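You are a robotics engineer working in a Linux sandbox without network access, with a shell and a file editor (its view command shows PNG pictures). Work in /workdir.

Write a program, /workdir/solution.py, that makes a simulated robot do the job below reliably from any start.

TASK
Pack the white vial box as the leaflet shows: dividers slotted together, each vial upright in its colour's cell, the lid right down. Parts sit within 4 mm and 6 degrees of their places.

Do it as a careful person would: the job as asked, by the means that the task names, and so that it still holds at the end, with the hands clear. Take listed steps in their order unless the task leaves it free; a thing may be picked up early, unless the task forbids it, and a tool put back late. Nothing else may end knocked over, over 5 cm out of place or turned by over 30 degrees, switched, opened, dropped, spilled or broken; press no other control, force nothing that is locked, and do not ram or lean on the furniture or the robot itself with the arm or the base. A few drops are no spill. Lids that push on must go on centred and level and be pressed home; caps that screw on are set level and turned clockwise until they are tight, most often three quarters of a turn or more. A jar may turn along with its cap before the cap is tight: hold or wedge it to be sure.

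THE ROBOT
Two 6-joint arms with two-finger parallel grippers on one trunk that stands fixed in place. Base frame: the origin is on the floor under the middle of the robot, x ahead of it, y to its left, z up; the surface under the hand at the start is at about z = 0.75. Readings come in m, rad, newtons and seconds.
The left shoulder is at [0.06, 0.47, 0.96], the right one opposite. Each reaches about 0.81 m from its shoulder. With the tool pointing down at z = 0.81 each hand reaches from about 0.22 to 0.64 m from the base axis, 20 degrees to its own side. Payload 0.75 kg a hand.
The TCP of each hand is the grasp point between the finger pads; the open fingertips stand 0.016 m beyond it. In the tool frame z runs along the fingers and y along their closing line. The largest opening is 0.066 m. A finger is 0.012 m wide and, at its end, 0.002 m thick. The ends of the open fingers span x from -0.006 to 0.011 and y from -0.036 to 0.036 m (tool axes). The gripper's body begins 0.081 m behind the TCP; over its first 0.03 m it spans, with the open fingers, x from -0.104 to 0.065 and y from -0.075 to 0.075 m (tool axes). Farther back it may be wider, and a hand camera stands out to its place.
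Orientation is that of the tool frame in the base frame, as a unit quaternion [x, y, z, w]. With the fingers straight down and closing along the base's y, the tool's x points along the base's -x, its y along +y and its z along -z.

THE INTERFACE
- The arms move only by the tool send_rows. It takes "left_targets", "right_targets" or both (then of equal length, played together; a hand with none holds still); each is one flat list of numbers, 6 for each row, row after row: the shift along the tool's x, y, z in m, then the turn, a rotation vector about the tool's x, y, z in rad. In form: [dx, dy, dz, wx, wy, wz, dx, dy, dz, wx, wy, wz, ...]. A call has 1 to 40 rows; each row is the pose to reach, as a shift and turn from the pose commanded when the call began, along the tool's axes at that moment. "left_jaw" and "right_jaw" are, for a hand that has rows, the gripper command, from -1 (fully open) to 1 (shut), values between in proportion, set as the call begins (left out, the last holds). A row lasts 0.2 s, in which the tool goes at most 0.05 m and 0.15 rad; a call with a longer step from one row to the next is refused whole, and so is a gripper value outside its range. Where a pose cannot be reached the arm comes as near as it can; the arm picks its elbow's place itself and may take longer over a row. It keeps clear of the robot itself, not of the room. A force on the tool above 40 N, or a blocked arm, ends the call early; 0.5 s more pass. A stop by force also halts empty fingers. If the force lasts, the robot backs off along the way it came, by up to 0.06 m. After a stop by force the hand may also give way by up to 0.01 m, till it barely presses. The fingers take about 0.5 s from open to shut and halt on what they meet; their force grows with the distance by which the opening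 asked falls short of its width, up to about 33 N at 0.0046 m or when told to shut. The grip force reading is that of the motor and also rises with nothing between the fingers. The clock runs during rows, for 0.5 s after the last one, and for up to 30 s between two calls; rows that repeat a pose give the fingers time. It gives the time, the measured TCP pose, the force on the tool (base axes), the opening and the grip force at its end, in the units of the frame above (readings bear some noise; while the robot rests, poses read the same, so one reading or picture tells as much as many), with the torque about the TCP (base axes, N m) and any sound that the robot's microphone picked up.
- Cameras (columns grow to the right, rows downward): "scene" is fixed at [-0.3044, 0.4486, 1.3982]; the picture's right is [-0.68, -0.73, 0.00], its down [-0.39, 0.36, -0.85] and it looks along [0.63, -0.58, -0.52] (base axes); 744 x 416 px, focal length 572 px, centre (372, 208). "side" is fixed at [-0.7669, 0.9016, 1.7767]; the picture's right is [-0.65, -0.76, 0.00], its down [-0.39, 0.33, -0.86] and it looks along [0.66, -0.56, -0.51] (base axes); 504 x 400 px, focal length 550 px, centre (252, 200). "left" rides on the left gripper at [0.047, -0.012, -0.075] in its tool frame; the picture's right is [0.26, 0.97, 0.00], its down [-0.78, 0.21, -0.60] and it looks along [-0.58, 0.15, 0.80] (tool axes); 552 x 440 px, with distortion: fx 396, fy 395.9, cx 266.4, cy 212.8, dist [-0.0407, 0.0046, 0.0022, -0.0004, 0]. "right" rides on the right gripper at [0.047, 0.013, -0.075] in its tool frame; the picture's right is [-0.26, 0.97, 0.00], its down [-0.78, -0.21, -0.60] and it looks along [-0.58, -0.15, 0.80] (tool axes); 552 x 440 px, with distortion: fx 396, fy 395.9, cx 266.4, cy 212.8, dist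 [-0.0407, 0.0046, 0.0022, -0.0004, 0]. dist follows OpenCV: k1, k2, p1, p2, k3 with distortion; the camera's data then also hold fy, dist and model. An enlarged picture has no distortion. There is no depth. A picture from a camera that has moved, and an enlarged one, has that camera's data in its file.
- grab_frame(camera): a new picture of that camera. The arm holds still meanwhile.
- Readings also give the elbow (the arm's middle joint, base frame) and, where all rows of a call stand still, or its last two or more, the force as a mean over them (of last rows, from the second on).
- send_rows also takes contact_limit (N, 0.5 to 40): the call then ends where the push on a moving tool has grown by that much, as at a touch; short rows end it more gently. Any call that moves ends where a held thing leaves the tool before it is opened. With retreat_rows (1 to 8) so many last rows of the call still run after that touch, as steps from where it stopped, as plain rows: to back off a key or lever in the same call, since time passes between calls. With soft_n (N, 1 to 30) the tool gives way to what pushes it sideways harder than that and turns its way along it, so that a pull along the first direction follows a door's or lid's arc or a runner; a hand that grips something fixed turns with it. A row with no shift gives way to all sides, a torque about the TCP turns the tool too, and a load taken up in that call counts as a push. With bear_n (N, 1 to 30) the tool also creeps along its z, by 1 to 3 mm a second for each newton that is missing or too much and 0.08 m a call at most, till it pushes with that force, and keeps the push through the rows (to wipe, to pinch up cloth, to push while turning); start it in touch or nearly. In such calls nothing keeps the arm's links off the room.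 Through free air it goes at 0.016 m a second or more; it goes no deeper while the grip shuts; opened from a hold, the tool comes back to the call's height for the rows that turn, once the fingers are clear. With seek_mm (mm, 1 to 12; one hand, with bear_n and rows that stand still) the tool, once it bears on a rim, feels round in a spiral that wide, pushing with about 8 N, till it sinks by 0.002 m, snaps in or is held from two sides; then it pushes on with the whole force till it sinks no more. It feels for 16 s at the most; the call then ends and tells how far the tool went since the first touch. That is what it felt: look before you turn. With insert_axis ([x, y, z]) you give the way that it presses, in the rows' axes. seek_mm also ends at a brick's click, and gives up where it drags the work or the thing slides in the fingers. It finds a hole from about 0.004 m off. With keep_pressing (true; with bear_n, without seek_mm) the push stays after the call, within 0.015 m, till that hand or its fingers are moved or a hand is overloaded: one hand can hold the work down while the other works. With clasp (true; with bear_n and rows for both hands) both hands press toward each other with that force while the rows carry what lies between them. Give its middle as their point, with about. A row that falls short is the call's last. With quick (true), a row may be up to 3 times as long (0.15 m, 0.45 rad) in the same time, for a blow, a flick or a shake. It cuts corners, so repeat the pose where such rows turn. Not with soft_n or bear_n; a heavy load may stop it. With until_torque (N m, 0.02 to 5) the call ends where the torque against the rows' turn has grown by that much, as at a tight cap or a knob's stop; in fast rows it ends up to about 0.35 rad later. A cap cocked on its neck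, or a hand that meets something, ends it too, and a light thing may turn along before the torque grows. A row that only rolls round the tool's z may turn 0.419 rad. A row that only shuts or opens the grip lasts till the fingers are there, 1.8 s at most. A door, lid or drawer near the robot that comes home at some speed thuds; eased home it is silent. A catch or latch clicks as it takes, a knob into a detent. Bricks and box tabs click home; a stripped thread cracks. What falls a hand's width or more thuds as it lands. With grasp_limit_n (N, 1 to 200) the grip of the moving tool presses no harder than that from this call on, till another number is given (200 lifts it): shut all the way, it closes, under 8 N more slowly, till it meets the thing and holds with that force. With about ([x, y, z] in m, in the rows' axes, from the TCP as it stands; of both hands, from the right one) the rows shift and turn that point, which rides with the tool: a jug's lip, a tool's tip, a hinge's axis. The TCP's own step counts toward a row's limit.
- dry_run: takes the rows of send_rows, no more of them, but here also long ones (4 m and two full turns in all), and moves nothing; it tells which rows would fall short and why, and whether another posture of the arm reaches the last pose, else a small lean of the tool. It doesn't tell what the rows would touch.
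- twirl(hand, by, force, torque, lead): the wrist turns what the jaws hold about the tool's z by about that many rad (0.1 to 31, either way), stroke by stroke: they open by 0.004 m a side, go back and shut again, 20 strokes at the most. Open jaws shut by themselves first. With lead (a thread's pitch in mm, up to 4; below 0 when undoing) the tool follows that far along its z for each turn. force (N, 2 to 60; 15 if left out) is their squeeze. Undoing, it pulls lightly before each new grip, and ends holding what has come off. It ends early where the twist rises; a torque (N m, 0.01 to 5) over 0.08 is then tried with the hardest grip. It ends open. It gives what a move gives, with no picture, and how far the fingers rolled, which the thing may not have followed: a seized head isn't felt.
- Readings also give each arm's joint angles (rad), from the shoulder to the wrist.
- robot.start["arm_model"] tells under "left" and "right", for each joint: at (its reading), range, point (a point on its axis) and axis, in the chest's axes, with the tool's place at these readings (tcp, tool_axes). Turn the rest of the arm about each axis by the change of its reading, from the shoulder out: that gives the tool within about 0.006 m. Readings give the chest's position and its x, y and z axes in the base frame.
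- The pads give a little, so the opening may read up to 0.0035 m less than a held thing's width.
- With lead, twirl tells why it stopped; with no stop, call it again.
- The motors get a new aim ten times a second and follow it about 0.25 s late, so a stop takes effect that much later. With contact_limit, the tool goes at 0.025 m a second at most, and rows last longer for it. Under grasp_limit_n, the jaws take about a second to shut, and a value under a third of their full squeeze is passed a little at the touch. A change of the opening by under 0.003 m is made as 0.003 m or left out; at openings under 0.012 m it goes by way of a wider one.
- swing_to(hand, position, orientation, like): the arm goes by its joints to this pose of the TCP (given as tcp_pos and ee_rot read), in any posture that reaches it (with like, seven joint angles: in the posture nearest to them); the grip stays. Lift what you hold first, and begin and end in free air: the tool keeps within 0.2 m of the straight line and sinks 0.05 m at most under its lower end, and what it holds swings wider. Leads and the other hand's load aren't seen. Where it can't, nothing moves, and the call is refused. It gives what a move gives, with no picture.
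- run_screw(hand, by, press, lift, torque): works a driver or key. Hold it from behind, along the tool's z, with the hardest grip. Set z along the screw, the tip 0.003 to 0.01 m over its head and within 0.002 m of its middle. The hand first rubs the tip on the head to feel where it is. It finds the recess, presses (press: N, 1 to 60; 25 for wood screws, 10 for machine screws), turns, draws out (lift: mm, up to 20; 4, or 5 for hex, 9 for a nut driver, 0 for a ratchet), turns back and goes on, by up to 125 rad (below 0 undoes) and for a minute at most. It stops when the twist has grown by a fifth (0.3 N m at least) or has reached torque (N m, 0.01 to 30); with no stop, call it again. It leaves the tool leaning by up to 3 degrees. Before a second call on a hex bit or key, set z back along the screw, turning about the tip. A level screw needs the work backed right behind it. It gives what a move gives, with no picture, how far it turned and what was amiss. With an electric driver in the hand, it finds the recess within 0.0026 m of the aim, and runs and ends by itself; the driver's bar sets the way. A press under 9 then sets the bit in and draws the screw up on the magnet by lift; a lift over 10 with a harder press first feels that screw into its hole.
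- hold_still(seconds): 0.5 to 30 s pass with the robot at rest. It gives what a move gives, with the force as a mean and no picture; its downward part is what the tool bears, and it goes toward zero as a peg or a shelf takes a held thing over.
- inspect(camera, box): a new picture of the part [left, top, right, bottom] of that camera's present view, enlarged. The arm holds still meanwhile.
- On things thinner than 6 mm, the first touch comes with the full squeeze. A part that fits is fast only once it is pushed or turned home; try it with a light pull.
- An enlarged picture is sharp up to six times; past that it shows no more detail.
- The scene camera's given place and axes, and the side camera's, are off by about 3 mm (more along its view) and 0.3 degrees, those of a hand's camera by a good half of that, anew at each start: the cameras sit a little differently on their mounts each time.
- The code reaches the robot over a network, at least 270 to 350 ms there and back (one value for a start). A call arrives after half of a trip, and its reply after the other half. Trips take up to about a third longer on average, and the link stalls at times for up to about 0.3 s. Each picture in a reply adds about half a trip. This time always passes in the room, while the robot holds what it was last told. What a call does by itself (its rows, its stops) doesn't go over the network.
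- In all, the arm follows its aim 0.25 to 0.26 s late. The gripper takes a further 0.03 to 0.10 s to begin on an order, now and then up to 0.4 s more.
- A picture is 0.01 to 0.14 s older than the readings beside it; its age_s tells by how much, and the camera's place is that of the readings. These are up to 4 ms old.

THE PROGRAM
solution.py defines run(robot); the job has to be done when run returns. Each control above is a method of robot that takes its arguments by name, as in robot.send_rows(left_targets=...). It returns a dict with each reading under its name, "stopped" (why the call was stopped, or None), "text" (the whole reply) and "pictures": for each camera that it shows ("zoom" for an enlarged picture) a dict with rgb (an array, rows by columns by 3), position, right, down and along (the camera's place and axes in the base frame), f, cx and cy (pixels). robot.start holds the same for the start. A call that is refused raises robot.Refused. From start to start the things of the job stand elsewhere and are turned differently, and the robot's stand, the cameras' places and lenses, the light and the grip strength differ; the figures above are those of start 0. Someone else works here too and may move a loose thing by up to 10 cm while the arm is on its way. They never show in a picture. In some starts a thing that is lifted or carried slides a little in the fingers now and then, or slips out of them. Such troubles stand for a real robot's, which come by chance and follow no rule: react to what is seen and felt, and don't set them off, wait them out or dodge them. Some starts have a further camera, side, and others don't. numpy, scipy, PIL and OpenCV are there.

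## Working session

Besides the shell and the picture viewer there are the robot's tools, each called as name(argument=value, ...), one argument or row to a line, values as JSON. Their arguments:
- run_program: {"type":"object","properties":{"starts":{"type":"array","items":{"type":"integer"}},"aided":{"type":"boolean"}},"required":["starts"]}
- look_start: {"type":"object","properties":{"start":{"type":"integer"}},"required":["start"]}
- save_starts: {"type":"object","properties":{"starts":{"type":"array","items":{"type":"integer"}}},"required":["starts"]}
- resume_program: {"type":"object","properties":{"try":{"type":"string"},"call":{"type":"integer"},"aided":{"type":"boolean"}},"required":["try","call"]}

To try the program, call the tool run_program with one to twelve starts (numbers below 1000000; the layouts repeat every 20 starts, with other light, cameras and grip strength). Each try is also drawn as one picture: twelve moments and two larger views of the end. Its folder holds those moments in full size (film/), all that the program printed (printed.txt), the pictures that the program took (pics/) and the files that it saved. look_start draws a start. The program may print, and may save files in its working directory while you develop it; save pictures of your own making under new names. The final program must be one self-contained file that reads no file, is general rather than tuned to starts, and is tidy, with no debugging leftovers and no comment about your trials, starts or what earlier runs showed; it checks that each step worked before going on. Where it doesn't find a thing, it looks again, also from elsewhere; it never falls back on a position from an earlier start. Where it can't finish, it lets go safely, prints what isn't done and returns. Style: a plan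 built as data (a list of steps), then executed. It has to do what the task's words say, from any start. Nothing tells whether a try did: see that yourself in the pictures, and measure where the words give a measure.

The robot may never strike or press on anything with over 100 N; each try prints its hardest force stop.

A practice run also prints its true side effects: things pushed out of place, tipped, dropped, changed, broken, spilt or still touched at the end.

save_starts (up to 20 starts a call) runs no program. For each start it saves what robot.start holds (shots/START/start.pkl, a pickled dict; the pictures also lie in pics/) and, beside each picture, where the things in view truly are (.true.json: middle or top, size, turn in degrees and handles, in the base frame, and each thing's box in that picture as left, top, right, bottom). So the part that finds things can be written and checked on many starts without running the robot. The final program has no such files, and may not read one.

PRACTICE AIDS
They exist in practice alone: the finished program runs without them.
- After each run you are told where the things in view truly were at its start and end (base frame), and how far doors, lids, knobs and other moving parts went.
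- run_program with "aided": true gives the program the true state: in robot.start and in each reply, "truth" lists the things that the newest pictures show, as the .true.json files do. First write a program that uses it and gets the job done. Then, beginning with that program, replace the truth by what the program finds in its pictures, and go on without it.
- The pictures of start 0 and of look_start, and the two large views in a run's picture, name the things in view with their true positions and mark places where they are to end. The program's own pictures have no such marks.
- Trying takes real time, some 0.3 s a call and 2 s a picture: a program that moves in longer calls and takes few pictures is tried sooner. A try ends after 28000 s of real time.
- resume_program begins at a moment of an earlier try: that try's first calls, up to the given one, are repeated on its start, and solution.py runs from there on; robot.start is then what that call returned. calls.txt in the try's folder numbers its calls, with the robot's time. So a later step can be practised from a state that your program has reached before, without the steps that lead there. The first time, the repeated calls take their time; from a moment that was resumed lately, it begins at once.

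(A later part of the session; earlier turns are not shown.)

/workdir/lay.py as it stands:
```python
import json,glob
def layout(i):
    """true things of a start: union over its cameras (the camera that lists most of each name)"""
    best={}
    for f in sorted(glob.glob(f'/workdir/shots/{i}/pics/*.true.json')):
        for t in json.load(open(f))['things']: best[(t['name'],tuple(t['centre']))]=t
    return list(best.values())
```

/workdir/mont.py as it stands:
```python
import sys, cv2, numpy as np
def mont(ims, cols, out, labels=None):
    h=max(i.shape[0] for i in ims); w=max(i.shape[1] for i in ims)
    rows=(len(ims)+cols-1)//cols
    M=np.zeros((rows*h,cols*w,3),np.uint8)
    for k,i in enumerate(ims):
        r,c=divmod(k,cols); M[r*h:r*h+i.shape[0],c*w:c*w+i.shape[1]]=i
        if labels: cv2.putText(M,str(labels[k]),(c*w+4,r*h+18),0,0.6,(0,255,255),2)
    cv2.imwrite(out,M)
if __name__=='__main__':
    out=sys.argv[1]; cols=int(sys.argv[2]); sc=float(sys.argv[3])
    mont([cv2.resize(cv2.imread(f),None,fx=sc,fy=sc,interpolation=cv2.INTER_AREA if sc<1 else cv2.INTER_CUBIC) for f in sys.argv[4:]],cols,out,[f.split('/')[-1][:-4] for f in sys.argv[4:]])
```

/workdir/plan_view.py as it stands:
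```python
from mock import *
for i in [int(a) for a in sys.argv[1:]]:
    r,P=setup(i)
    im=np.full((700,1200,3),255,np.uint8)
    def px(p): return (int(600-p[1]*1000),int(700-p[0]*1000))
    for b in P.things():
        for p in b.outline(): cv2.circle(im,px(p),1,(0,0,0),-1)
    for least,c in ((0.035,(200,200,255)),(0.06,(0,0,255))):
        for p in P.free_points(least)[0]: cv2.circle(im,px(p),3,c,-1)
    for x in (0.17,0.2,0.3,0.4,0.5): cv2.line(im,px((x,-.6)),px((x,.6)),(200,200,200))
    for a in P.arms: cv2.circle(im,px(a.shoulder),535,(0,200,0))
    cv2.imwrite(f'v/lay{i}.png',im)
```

```bash
cd /workdir && sed -n '628,735p' runs/035_start25/log.txt | cut -c1-130 | grep -v "r short"; python3 mont.py v/m.png 3 0.8 runs/035_start25/o59.jpg runs/035_start25/o64.jpg runs/035_start25/o65.jpg runs/035_start25/o66.jpg runs/035_start25/o67.jpg runs/035_start25/o68.jpg; ls runs/035_start25/pics | tail -15
```

```text
[594   940] ==== lid
[595   946]   move r [ 462. -365.  863.] lean 21 miss [ 0.5 -0.6 -0.2] [ 0.1 -0.1  0.2] gap 65.9
[597   947]   o61 r lid  [ 0.1 -1.   1.8  0.1  0.4 -0.3] ev 0.67 weak 0.71 n [100  35   0]
[598   950]   move r [ 491. -373.  837.] lean 21 miss [-0.7 -0.8 -1.2] [-0.  -0.3 -0. ] gap 65.9
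[599   952]   glide z 66.9 miss [ 0.5  0.9 -0.1] rot [-0.  -0.3 -0. ] F [1.2 0.6 2.6]
[600   953]   glide z 59.0 miss [-1.   0.4  0.8] rot [-0.1 -0.4 -0.1] F [0.2 1.  3.1]
[601   955]   move r [ 491. -373.  837.] lean 21 miss [-0.3  0.5 -1.5] [ 0.2 -0.3  0. ] gap 65.9
[602   957]   glide z 66.4 miss [ 0.6 -0.2  0.4] rot [ 0.2 -0.3  0. ] F [ 1.1 -0.3  2.9]
[603   958]   glide z 58.7 miss [-0.8  0.3  1.1] rot [ 0.2 -0.2  0. ] F [1.  0.6 2.8]
[604   960]   glide z 49.4 miss [-0.5  0.5 -0.6] rot [ 0.1 -0.3  0. ] F [1.8 0.3 3. ]
[605   961]   glide z 41.2 miss [-0.3  0.7 -0.4] rot [ 0.1 -0.2  0.1] F [1.3 0.1 3.1]
[606   963]   grip r 0 -> 60.8 16.2
[607   965]   move r [ 484. -369.  829.] lean 22 miss [ 1. -1.  0.] [-0.   0.1 -0. ] gap 60.8
[608   966]   move r [ 483. -368.  902.] lean 22 miss [ 0.4  1.  -0.6] [-0.2 -0.2  0.2] gap 60.8
[610   974]   move r [265. -45. 898.] lean 24 miss [1.9 0.9 1.1] [-0.2 -0.   0.2] gap 60.8
[612   975]   o62 r lid HELD [-0.  -0.1 -0.2  0.   0.6  0.1] ev 0.68 weak 0.66 n [118  35   0]
[613   978]   move r [270. -46. 834.] lean 24 miss [-0.1 -0.4  1.1] [-0.   0.2 -0. ] gap 60.8
[614   979]   glide z 28.5 miss [0.4 0.6 0.5] rot [-0.   0.2 -0.1] F [1.  1.2 1.4]
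[615   981]   glide z 21.9 miss [ 0.2 -0.1  0.1] rot [-0.1  0.1 -0.1] F [-0.4  0.3  1.1]
[616   982]   glide z 12.6 miss [-0.2  0.2 -0.6] rot [-0.1  0.2 -0.1] F [0.2 1.2 1.9]
[617   984]   glide z 3.5 miss [-0.4 -0.4  0.5] rot [-0.1  0.2 -0.1] F [0.4 2.  2.5]
[618   985]   glide z -0.9 miss [ 0.4  1.2 -0.1] rot [-0.3  0.   0. ] F [0.5 0.5 1.1]
[619   986]   grip r 66.0 -> 65.9 0.0
[620   988]   move r [263. -47. 823.] lean 24 miss [0.6 1.5 3.8] [-0.3 -0.2 -0.1] gap 65.9
[621   990]   move r [263. -48. 865.] lean 24 miss [1.6 1.9 2.5] [ 0.   0.  -0.1] gap 65.9
[622   991]   move r [259. -48. 866.] lean 0 miss [ 1.1 -0.9  0.4] [-0.  -0.3  0.2] gap 65.9
[624   993]   o63 r lid  [-0.   0.3 -1.4 -0.2  0.3 -0. ] ev 0.66 weak 0.68 n [113  35   0]
[625   995]   move r [265. -47. 832.] lean 0 miss [-1.1  1.2  0.2] [0.1 0.1 0.1] gap 65.9
[626   997]   glide z 60.3 miss [ 0.9 -0.1 -0.7] rot [-0.1  0.1 -0. ] F [1.8 0.9 2. ]
[627   998]   glide z 52.5 miss [-0.5 -0.6  0.1] rot [-0.1  0.1 -0. ] F [-1.   0.9  2. ]
[628  1000]   move r [265. -47. 832.] lean 0 miss [ 0.4  0.2 -0.2] [0.1 0.1 0.1] gap 65.9
[629  1002]   glide z 60.2 miss [ 0.2  0.4 -0.6] rot [-0.   0.1 -0. ] F [-0.3  0.1  1.7]
[630  1004]   glide z 51.7 miss [-0.2 -0.6  0.9] rot [-0.1  0.1 -0. ] F [1.1 1.4 2.7]
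[631  1005]   glide z 41.8 miss [ 0.5  1.2 -0.2] rot [-0.1  0.1 -0. ] F [0.4 0.3 2.8]
[632  1006]   glide z 31.6 miss [0.9 1.7 2. ] rot [-0.2 -0.3 -0. ] F [-0.4 -3.1  1.3]
[633  1008]   grip r 0 -> 60.8 15.9
[634  1010]   move r [258. -49. 822.] lean 1 miss [1.8 1.1 2.4] [-0.1 -0.4 -0.1] gap 60.8
[635  1012]   move r [256. -50. 899.] lean 1 miss [3.3 1.9 2. ] [ 0.1  0.  -0. ] gap 60.8
[636  1016]   move r [ 289. -249.  898.] lean 0 miss [-0.7 -0.1 -1.4] [-0.5  0.1  0.2] gap 60.8
[638  1018]   o64 r lid HELD [ 0.2 -0.2 -0.   0.1 -0.7  0.1] ev 0.64 weak 0.69 n [129  35   0]
[638  1018]   o64 r box  [-0.3  0.3  0.1 -0.  -0.  -0.1] ev 0.05 weak 0.05 n [31 37  2]
[638  1018]   o64 r long  [ 0. -0.  0.  0.  0.  0.] ev 0.01 weak 0.00 n [3 1 0]
[640  1020]   o65 r lid HELD [-0.1  0.   0.1  0.   0.1  0. ] ev 0.65 weak 0.62 n [129  35   0]
[640  1020]   o65 r box  [-0.7  0.   0.1 -0.  -0.  -0.4] ev 0.04 weak 0.05 n [29 34  2]
[640  1020]   o65 r long  [-0. -0.  0.  0. -0. -0.] ev 0.00 weak 0.01 n [3 1 0]
[642  1022]   o66 r lid HELD [ 0.1  0.  -0.   0.  -0.1  0. ] ev 0.63 weak 0.66 n [129  35   0]
[642  1022]   o66 r box  [ 0.1 -0.   0.  -0.  -0.   0.9] ev 0.05 weak 0.04 n [31 37  2]
[642  1022]   o66 r long  [-0. -0.  0.  0.  0.  0.] ev 0.00 weak 0.00 n [3 1 0]
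[642  1022] PRINT lid: the box is not where it was
[642  1022] SEARCH find_box
[643  1025]   move r [ 300. -340.  950.] lean 0 miss [-0.  -0.2 -1.9] [-0.2  0.3  0.1] gap 60.8
[652  1036]      box None [ 352.7 -166.8  750.5] -139 0.05
[652  1036]      stand None [394.1  36.1 750. ] 89 0.62
[652  1036]      holder None [ 372.8 -432.7  749.8] -83 0.53
[652  1036]      lid None [ 300.  -341.4  903.8] 75 0.63
[652  1036]      long None [ 352.8 -166.9  753.7] 41 0.0
[652  1036]      short None [ 352.9 -166.5  753.5] -49 0.0
[652  1036]      short None [ 332.5 -184.6  753.7] -49 0.01
[652  1036]      short None [ 373.  -148.9  753.5] -49 0.0
[652  1036]      vial yellow [ 371.8 -168.   753.5] -94 0.59
[652  1036]      vial green [ 351.6 -185.9  753.6] -94 0.61
[652  1036]      vial blue [ 331.3 -203.8  753.6] -94 0.59
[652  1036]      vial yellow [ 354.  -147.8  753.6] -94 0.59
[652  1036]      vial blue [ 313.4 -183.5  753.7] -4 0.62
[652  1036]      vial red [ 392.1 -150.2  753.5] -4 0.52
[652  1036]      vial red [ 374.2 -129.9  753.5] -4 0.57
[652  1036]      vial green [ 333.7 -165.6  753.6] -4 0.59
[653  1050]   move l [300. 340. 950.] lean 0 miss [-1.4  2.7 -3. ] [0.3 0.4 0.2] gap 65.9
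[654  1052]   move r [ 377. -293.  898.] lean 1 miss [1.9 0.7 1.4] [ 0.  -0.2  0. ] gap 60.8
[656  1054]   o67 r lid HELD [-0.1  0.1  0.   0.1  0.2 -0. ] ev 0.64 weak 0.68 n [129  35   0]
[656  1054]   o67 r box  [ 0.1  0.2  0.1  0.1 -0.1 -0.2] ev 0.53 weak 0.56 n [34 46  5]
[656  1054]   o67 r long  [ 0.  -0.1 -0.1  0.1 -0.1  0. ] ev 0.11 weak 0.00 n [3 0 0]
[657  1056]   move r [ 354. -165.  907.] lean 1 miss [3.1 1.6 0.7] [-0.1 -0.1  0.2] gap 60.8
[658  1057]   move r [ 360. -168.  896.] lean 1 miss [ 0.4  0.8 -0.8] [ 0.  0. -0.] gap 60.8
[659  1059]   glide z 90.9 miss [-0.8  0.6  0.1] rot [ 0.   0.  -0.1] F [ 1.2 -0.5  1.4]
[660  1060]   glide z 83.6 miss [-0.   0.7  0.4] rot [ 0.  -0.1 -0.1] F [0.5 1.3 2.3]
[661  1062]   glide z 72.6 miss [-0.7 -0.1 -0.5] rot [ 0.   0.  -0.1] F [0.9 1.  0.9]
[662  1064]   glide z 60.9 miss [-0.8 -0.2  0.2] rot [ 0.   0.  -0.1] F [0.7 0.3 1.1]
[663  1065]   glide z 48.8 miss [1.  0.2 0.3] rot [ 0.   0.  -0.1] F [1.7 0.5 1.8]
[664  1066]   glide z 40.6 miss [ 0.3 -0.3  0.5] rot [ 0.   0.  -0.1] F [0.9 1.1 1.8]
[665  1068]   glide z 35.2 miss [ 0.6 -0.3 -0.1] rot [ 0.   0.  -0.1] F [1.3 0.5 1.5]
[666  1069]   grip r 66.0 -> 65.9 0.0
[667  1071]   move r [ 353. -165.  860.] lean 1 miss [2.  1.3 1. ] [ 0.  -0.4 -0. ] gap 65.9
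[668  1072]   move r [ 351. -167.  866.] lean 1 miss [1.3 0.8 0.4] [ 0.  -0.1 -0. ] gap 65.9
[669  1073]   move r [ 355. -165.  882.] lean 0 miss [1.8 1.2 0.3] [-0.3 -0.2  0.2] gap 0.0
[670  1075]   move r [ 355. -165.  860.] lean 0 miss [ 1.   0.3 -0.4] [ 0.  -0.   0.2] gap 0.0
[671  1076]   glide z 85.7 miss [ 0.1  0.1 -1.5] rot [ 0.  -0.   0.3] F [-1.1  0.1  7.5]
[672  1078]   glide z 84.7 miss [-0.7 -0.1 -7.5] rot [0.  0.4 0.3] F [-3.4 -2.1 20.5]
[673  1079]   move r [ 356. -165.  870.] lean 0 miss [1.9 1.8 1.4] [ 0.  -0.4 -0. ] gap 0.0
[675  1084]   grip r 66.0 -> 65.9 0.0
[677  1086]   o68 r box  [ 0.3  0.3  0.   0.1  0.  -0.4] ev 0.33 weak 0.29 n [48 14 13]
[677  1086]   o68 r lid  [ 0.5  0.3 -1.9 -0.5 -0.   0.4] ev 0.72 weak 0.69 n [127  65  19]
[677  1086] SEAT lid [-0.5 -0.3 -1.9] lean 0.5 ev 0.72
[677  1086] ==== hands clear
[678  1090]   move r [ 300. -340.  950.] lean 0 miss [ 0.3 -1.  -2.1] [ 0.5 -0.4  0.3] gap 65.9
[678  1090] PRINT The box is packed.
694_zoom.png
696_zoom.json
696_zoom.png
698_zoom.json
698_zoom.png
702_zoom.json
702_zoom.png
705_zoom.json
705_zoom.png
708_zoom.json
708_zoom.png
713_zoom.json
713_zoom.png
734_zoom.json
734_zoom.png
```

View /workdir/v/m.png

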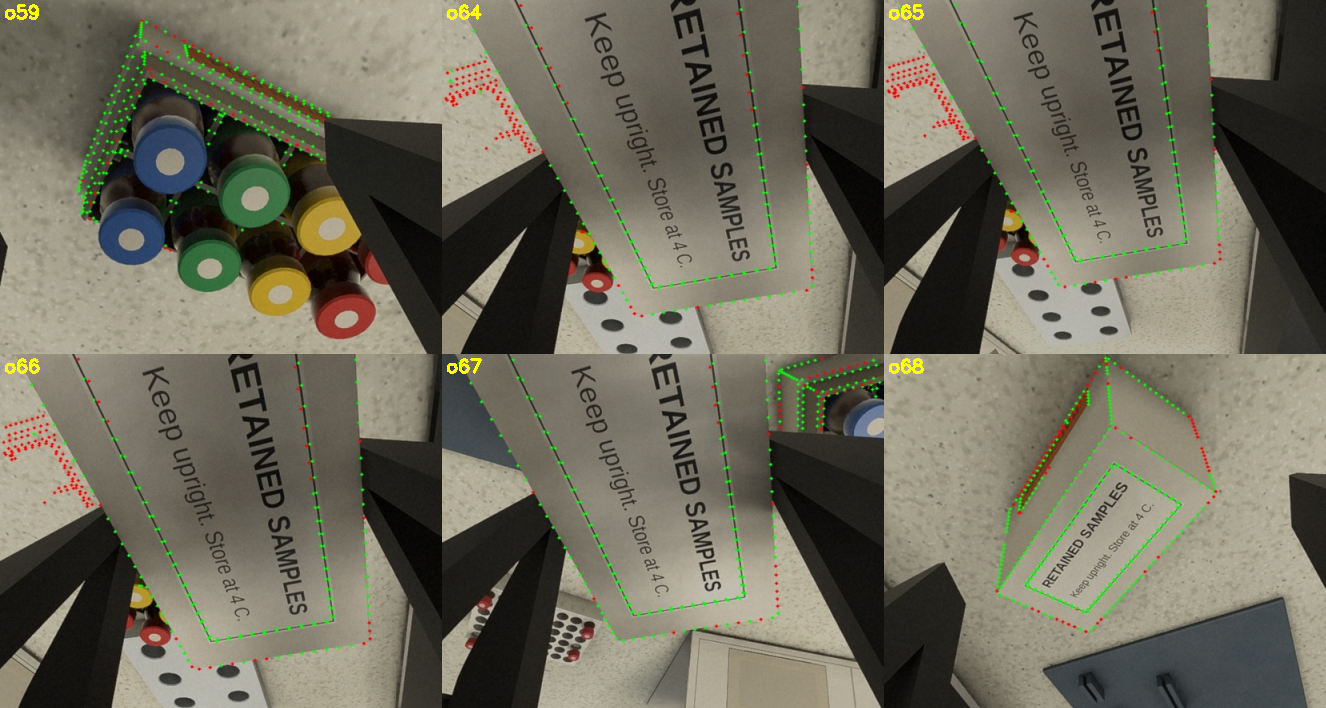

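```bash
cd /workdir
cat src/30_vision.py; cat dev.py ob.py
```

```text
# ---------------------------------------------------------------- fitting shapes to pictures

class Body:
    """A shape at a pose. With a parent, the pose is given in the parent's frame."""

    def __init__(self, shape, place, parent=None, colour=None):
        self.shape, self.place, self.parent, self.colour = shape, place.copy(), parent, colour
        self.home = parent, self.place
        self.hits, self.samples, self.variance = np.zeros(3), np.zeros(3), np.eye(6)

    def world(self):
        return self.place if self.parent is None else self.parent.world() @ self.place

    def attach(self, parent):
        """From now on it moves with the parent, or with None stands by itself."""
        self.place, self.parent = self.world() if parent is None else inv(parent.world()) @ self.world(), parent

    def corners(self):
        return apply(self.world(), self.shape.corners)

    def middle(self):
        return self.corners().mean(0)

    def outline(self, eye=UP):
        return apply(self.world(), self.shape.outline(apply(inv(self.world()), eye))[0])

    def __str__(self):
        return " ".join(filter(None, ("the", self.colour, self.shape.NAME)))


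class View:
    """A picture without distortion, taken by a camera that is mounted on a hand."""

    def __init__(self, picture, hand, mount):
        self.rgb = np.asarray(picture["rgb"])
        self.f, self.centre = picture["f"], np.array([picture["cx"], picture["cy"]]) - 0.5
        self.size = np.array(self.rgb.shape[1::-1])
        self.hand, self.mount = hand, mount
        level = np.median(self.rgb) * 0.15 + 8
        self.tone = np.log(cv2.GaussianBlur(self.rgb.astype(np.float32), (0, 0), 0.6) + np.float32(level))

    def world(self):
        return self.hand.world() @ self.mount

    def pixels(self, points):
        local = apply(inv(self.world()), points)
        return self.f * local[..., :2] / np.maximum(local[..., 2:], 1e-3) + self.centre

    def inside(self, pixels, margin=0):
        return ((pixels >= margin) & (pixels <= self.size - 1 - margin)).all(-1)

    def on_plane(self, pixels, height):
        camera = self.world()
        rays = np.concatenate([(np.asarray(pixels) - self.centre) / self.f,
                               np.ones(np.shape(pixels)[:-1] + (1,))], -1) @ camera[:3, :3].T
        return camera[:3, 3] + rays * (height - camera[2, 3]) / np.minimum(rays[..., 2:], -1e-3)

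    def flatten(self, image, frame, pitch, count):
        """The picture as it would lie on the frame's xy plane, count by count points about its origin."""
        plane = (inv(self.world()) @ frame)[:3, [0, 1, 3]]
        grid = np.array([[pitch, 0, -pitch * (count - 1) / 2], [0, pitch, -pitch * (count - 1) / 2], [0, 0, 1]])
        lens = np.array([[self.f, 0, self.centre[0]], [0, self.f, self.centre[1]], [0, 0, 1]])
        return cv2.warpPerspective(image, lens @ plane @ grid, (count, count),
                                   flags=cv2.INTER_LINEAR | cv2.WARP_INVERSE_MAP)

    def clear(self):
        """1 where the picture shows the bench, 0 where the fingers are in the way."""
        mask = np.zeros(self.size[::-1], np.uint8)
        mask[2:-2, 2:-2] = 1
        for corners in self.hand.shape.fingers:
            hull = cv2.convexHull(self.pixels(apply(self.hand.world(), corners)).astype(np.int32))
            cv2.fillConvexPoly(mask, hull, 0)
        return cv2.erode(mask, np.ones((7, 7), np.uint8)).astype(np.float32)

    def colour(self):
        """The picture with its colour cast taken out; the bench's bright parts count as white."""
        rgb = cv2.GaussianBlur(self.rgb.astype(np.float32), (0, 0), 0.8)
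        low = rgb.min(2)
        return rgb / np.median(rgb[low >= np.percentile(low, 80)], axis=0)

    def sample(self, image, pixels):
        grid = pixels.reshape(len(pixels), -1, 2).astype(np.float32)
        values = cv2.remap(image, grid[..., 0], grid[..., 1], cv2.INTER_LINEAR, borderMode=cv2.BORDER_REPLICATE)
        return values.reshape(pixels.shape[:-1] + image.shape[2:])


def hidden(points, eye, body, margin):
    """Which of the points the body's solids, grown by the margin, hide from the eye."""
    back = inv(body.world())
    eye, rays = apply(back, eye), (points - eye) @ back[:3, :3].T
    result = np.zeros(len(points), bool)
    for planes in body.shape.solids:
        gap, rate = margin - planes[:, 3] - planes[:, :3] @ eye, rays @ planes[:, :3].T
        cut = gap / np.where(np.abs(rate) < 1e-12, 1e-12, rate)
        enter = np.where(rate < 0, cut, 0).max(1)
        leave = np.where(rate >= 0, cut, 1).min(1)
        result |= enter < np.minimum(leave, 1)
    return result


def chain(body):
    return [] if body is None else [body] + chain(body.parent)


class Probes:
    """Short scans across the edges that one body should show in one view."""

    REACH = 48

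    def __init__(self, view, body, hiding, free, doubt, margin):
        camera, place = view.world(), body.world()
        eye = camera[:3, 3]
        points, along, bright = body.shape.outline(apply(inv(place), eye))
        axis = np.abs(along).argmax(1)
        points, along, bright = apply(place, points), along @ place[:3, :3].T, bright @ place[:3, :3].T
        keep = view.inside(view.pixels(points), 4) & (apply(inv(camera), points)[:, 2] > 0.02)
        for other in hiding:
            if keep.any() and other.shape is not None:
                keep[keep] = ~hidden(points[keep], eye, other, -0.1 * MM if other is body else margin)
        pixels = view.pixels(points)
        stretch = view.pixels(points + along) - pixels
        keep &= np.linalg.norm(stretch, axis=1) > 0.5
        points, bright, pixels, stretch, self.axis = (a[keep] for a in (points, bright, pixels, stretch, axis))
        self.view, self.body, self.pixels, self.count = view, body, pixels, len(points)
        if not self.count:
            return
        self.normal = unit(stretch) @ np.array([[0, 1], [-1, 0]])
        self.weight = np.clip(np.linalg.norm(stretch, axis=1) / 4, 0.2, 1)
        local = apply(inv(camera), points)
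        rate = np.c_[self.normal, -(self.normal * local[:, :2]).sum(1) / local[:, 2]] * view.f / local[:, 2:]
        rate = rate @ camera[:3, :3].T
        self.jacobian = np.zeros((self.count, 6 * len(free)))
        for k, item in enumerate(free):
            if item in chain(body):
                axes, origin = item.world()[:3, :3], item.world()[:3, 3]
                self.jacobian[:, 6 * k:6 * k + 6] = np.c_[rate @ axes, np.cross(points - origin, rate) @ axes]
        self.jacobian = self.jacobian @ doubt
        self.range = np.linalg.norm(self.jacobian, axis=1)
        self.scan(stretch, np.sign((rate * bright).sum(1)))

    def scan(self, stretch, polarity):
        """Marks the steps in tone along each scan, with their strength and exact place."""
        offsets = np.arange(-self.REACH - 2, self.REACH + 3)
        taps = np.linspace(-1, 1, 7)
        grid = (self.pixels[:, None, None] + offsets[None, :, None, None] * self.normal[:, None, None]
                + taps[None, None, :, None] * stretch[:, None, None])
        tone = self.view.sample(self.view.tone, grid)
        slopes = (tone[:, 2:] - tone[:, :-2]) / 2
        slope = slopes.mean(2)
        size = np.sqrt((slope ** 2).mean(2))
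        steady = np.clip(size - 0.5 * slopes.mean(3).std(2), 0, None)
        before, middle, after = size[:, :-2], size[:, 1:-1], size[:, 2:]
        peak = (middle > before) & (middle >= after) & self.view.inside(grid[:, 2:-2, 3], 1)
        agrees = polarity[:, None] * slope[:, 1:-1].mean(2) >= 0
        strength = steady[:, 1:-1] ** 2
        self.strength = peak * np.where(agrees, 1, 0.15) * strength / (strength + 0.018 ** 2)
        self.offset = offsets[2:-2] + np.clip((before - after) / (2 * (before - 2 * middle + after) - 1e-9), -0.5, 0.5)


def search(probes, start, tries):
    """The step, in units of doubt, that lays the scans best on edges, found by climbing from many first guesses."""
    jacobian, strength, offset, weight, reach = (np.concatenate([getattr(p, name) for p in probes])
                                                 for name in ("jacobian", "strength", "offset", "weight", "range"))
    count, width = strength.shape
    rows = np.arange(count)
    steps = np.random.default_rng(0).normal(size=(tries, len(start))) * np.linspace(0, 1.3, tries)[:, None]
    widest = float(np.clip(np.median(reach) * 0.5, 1.5, 8)) if tries > 1 else 1.5
    outer = (jacobian[:, :, None] * jacobian[:, None, :]).reshape(count, -1)
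    for blur in np.geomspace(widest, 0.9, 5):
        mass = gaussian_filter1d(strength, blur, axis=1, mode="constant") * blur * 2.5066
        target = gaussian_filter1d(strength * offset, blur, axis=1, mode="constant") * blur * 2.5066 / (mass + 1e-9)
        for _ in range(4):
            at = np.clip(np.rint(steps @ jacobian.T).astype(int) + width // 2, 0, width - 1)
            pull = weight * np.minimum(mass[rows, at], 1) / (blur ** 2 * 4)
            normal = (pull @ outer).reshape(len(steps), len(start), -1) + np.eye(len(start))
            steps = np.linalg.solve(normal, ((pull * target[rows, at]) @ jacobian - start)[..., None])[..., 0]
    at = np.clip(np.rint(steps @ jacobian.T).astype(int) + width // 2, 0, width - 1)
    hits = np.minimum(mass[rows, at], 1)
    best = np.argmax(hits @ weight - 0.5 * ((steps + start) ** 2).sum(1))
    for probe, own in zip(probes, np.split(hits[best], np.cumsum([probe.count for probe in probes]))):
        probe.hits = own
    return steps[best], np.linalg.inv(normal[best])


def fit(views, doubts, seen=(), hiding=(), tries=48):
    """Moves each body within its doubt so that its edges, and those of the seen bodies, meet the pictures'.

    A doubt is a matrix whose columns are the likely steps along and about the body's own axes."""
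    free, seen = list(doubts), list(dict.fromkeys([*doubts, *seen]))
    doubt = block_diag(*doubts.values())
    doubt = doubt[:, doubt.any(0)]
    probes, gone = [], np.zeros(doubt.shape[1])
    for attempts, margin in ((tries, 1.5 * MM), (max(tries // 3, 1), 1.0 * MM), (1, 0.7 * MM)):
        probes = [Probes(view, body, dict.fromkeys([view.hand, *seen, *hiding]), free, doubt, margin)
                  for view in views for body in seen]
        probes = [probe for probe in probes if probe.count]
        if not probes:
            break
        step, variance = search(probes, gone, attempts)
        gone = gone + step
        for body, own in zip(free, np.split(doubt, len(free))):
            body.place, body.variance = body.place @ from_step(own @ step), own @ variance @ own.T
    for body in seen:
        body.hits, body.samples = np.zeros(3), np.zeros(3)
    for probe in probes:
        probe.body.hits += np.bincount(probe.axis, probe.weight * probe.hits, 3)
        probe.body.samples += np.bincount(probe.axis, probe.weight, 3)
    return probes


def evidence(*bodies):
    """The share of fitted bodies' edges that were found, marked down where few were in view."""
    return sum(body.hits.sum() for body in bodies) / (sum(body.samples.sum() for body in bodies) + 20)


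def weakest(body):
    """The same for its edges along x or along y alone, whichever is less."""
    return (body.hits / (body.samples + 4))[:2].min()
import glob,json,cv2,numpy as np,sys,os
np.set_printoptions(precision=2,suppress=True,linewidth=200)
def load_src(upto='99'):
    g={}
    for f in sorted(glob.glob('/workdir/src/*.py')):
        if os.path.basename(f)[:2]<=upto: exec(compile(open(f).read(),f,'exec'),g)
    return g
G=load_src(); globals().update({k:v for k,v in G.items() if not k.startswith('__')})
from mont import mont
def pic(path):
    c=json.load(open(path[:-4]+'.json')); c['rgb']=cv2.imread(path)[...,::-1].copy(); return c
def campose(c): return pose(c['position'],square_up(np.array([c['right'],c['down'],c['along']]).T))
def draw(view,probes,sc=1):
    im=cv2.resize(np.clip(view.rgb[...,::-1]*1.0*150/np.percentile(view.rgb,80),0,255).astype(np.uint8),None,fx=sc,fy=sc,interpolation=cv2.INTER_CUBIC)
    for p in probes:
        if p.view is not view: continue
        for u,h in zip(p.pixels,p.hits):
            u=((u+.5)*sc-.5)*16
            cv2.circle(im,(int(u[0]),int(u[1])),20,(0,255,0) if h>.4 else (0,0,255),-1,cv2.LINE_AA,4)
    return im
# loader for the observations that dbg.py saved
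from dev import *
import pickle
SH={'box':BOX,'holder':HOLDER,'stand':STAND,'lid':LID,'vial':VIAL,'long':LONG,'short':SHORT}
S=np.diag(spread(1,1,1,1))
def obs(run):
    d=f'/workdir/runs/{run}'; js=[(f,json.load(open(f))) for f in sorted(glob.glob(d+'/pics/*zoom.json'))]; k=0; out={}
    for f in sorted(glob.glob(d+'/o*.pkl'),key=lambda f:int(os.path.basename(f)[1:-4])):
        o=pickle.load(open(f,'rb'))
        for j in range(k,len(js)):
            c=js[j][1]
            if abs(c['f']-o['f'])<1e-6 and abs(c['cx']-.5-o['centre'][0])<1e-6 and abs(c['cy']-.5-o['centre'][1])<1e-6: o['file']=js[j][0][:-5]+'.png'; k=j+1; out[os.path.basename(f)[:-4]]=o; break
    return out
def scene(o):
    hand=Body(hand_shape(round(o['gap'],4)),o['hand']); view=View(pic(o['file']),hand,o['mount']); B=[]; first={}
    for n,w,c,par,d in o['state']:
        b=Body(SH[n],w,colour=c); b.name=n; b.par=par; B.append(b); first.setdefault(n,b)
    for b in B:
        if b.par=='hand': b.attach(hand)
        elif b.par: b.attach(first[b.par])
    return view,B
```

```bash
cd /workdir && python3 mont.py v/m.png 3 0.8 runs/035_start25/pics/702_zoom.png runs/035_start25/pics/705_zoom.png runs/035_start25/pics/708_zoom.png; for s in 39 31 23; do echo == $s; grep "SEAT\|PRINT\|STOPPED\|SOUND\|SEARCH" runs/035_start$s/log.txt | cut -c1-100 | awk '{$1=$1};1' | grep -v "SEAT vial"; done
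```

```text
== 39
[ 0 0] SEARCH calibrate_right
[ 37 54] SEARCH calibrate_left
[ 50 81] SEARCH find_holder
[ 50 81] SEARCH find_lid
[ 50 81] SEARCH find_vials
[ 89 147] SEAT long [ 0.1 -0.3 0.5] lean 0.1 ev 0.70
[124 202] SEAT short [ 0.1 -0.1 0.1] lean 0.4 ev 0.63
[156 254] SEAT short [ 0.7 -0.1 0.2] lean 0.5 ev 0.56
[188 306] SEAT short [ 0.6 -0.1 0.3] lean 0.3 ev 0.64
[737 1191] SEAT lid [-0. -0.2 -0.5] lean 0.1 ev 0.74
[738 1196] PRINT The box is packed.
== 31
[ 0 0] SEARCH calibrate_right
[ 37 59] SEARCH calibrate_left
[ 50 85] SEARCH find_holder
[ 50 85] SEARCH find_lid
[ 50 85] SEARCH find_vials
[104 181] SEAT long [ 0.2 -0.2 -0.3] lean 0.3 ev 0.63
[136 229] SEAT short [ 0.2 -0.1 0.4] lean 0.6 ev 0.49
[171 284] SEAT short [-0.3 0.1 0.1] lean 0.8 ev 0.53
[206 338] SEAT short [ 0.3 -0. 0.3] lean 0.1 ev 0.54
[835 1315] SEAT lid [ 0.2 -0.3 -1. ] lean 0.2 ev 0.72
[836 1317] PRINT The box is packed.
== 23
[ 0 0] SEARCH calibrate_right
[ 37 69] SEARCH calibrate_left
[ 50 97] SEARCH find_holder
[ 50 97] SEARCH find_lid
[ 50 97] SEARCH find_vials
[102 200] SEAT long [ 0. -0.1 -0. ] lean 0.2 ev 0.66
[134 252] SEAT short [-0.1 0. 0.3] lean 0.2 ev 0.45
[166 305] SEAT short [ 0.3 -0.1 0.4] lean 0.3 ev 0.50
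[198 358] SEAT short [-0.1 -0.1 0.2] lean 0.3 ev 0.49
[671 1112] SEAT lid [-0. 0.1 -0.1] lean 0.3 ev 0.74
[672 1116] PRINT The box is packed.
```

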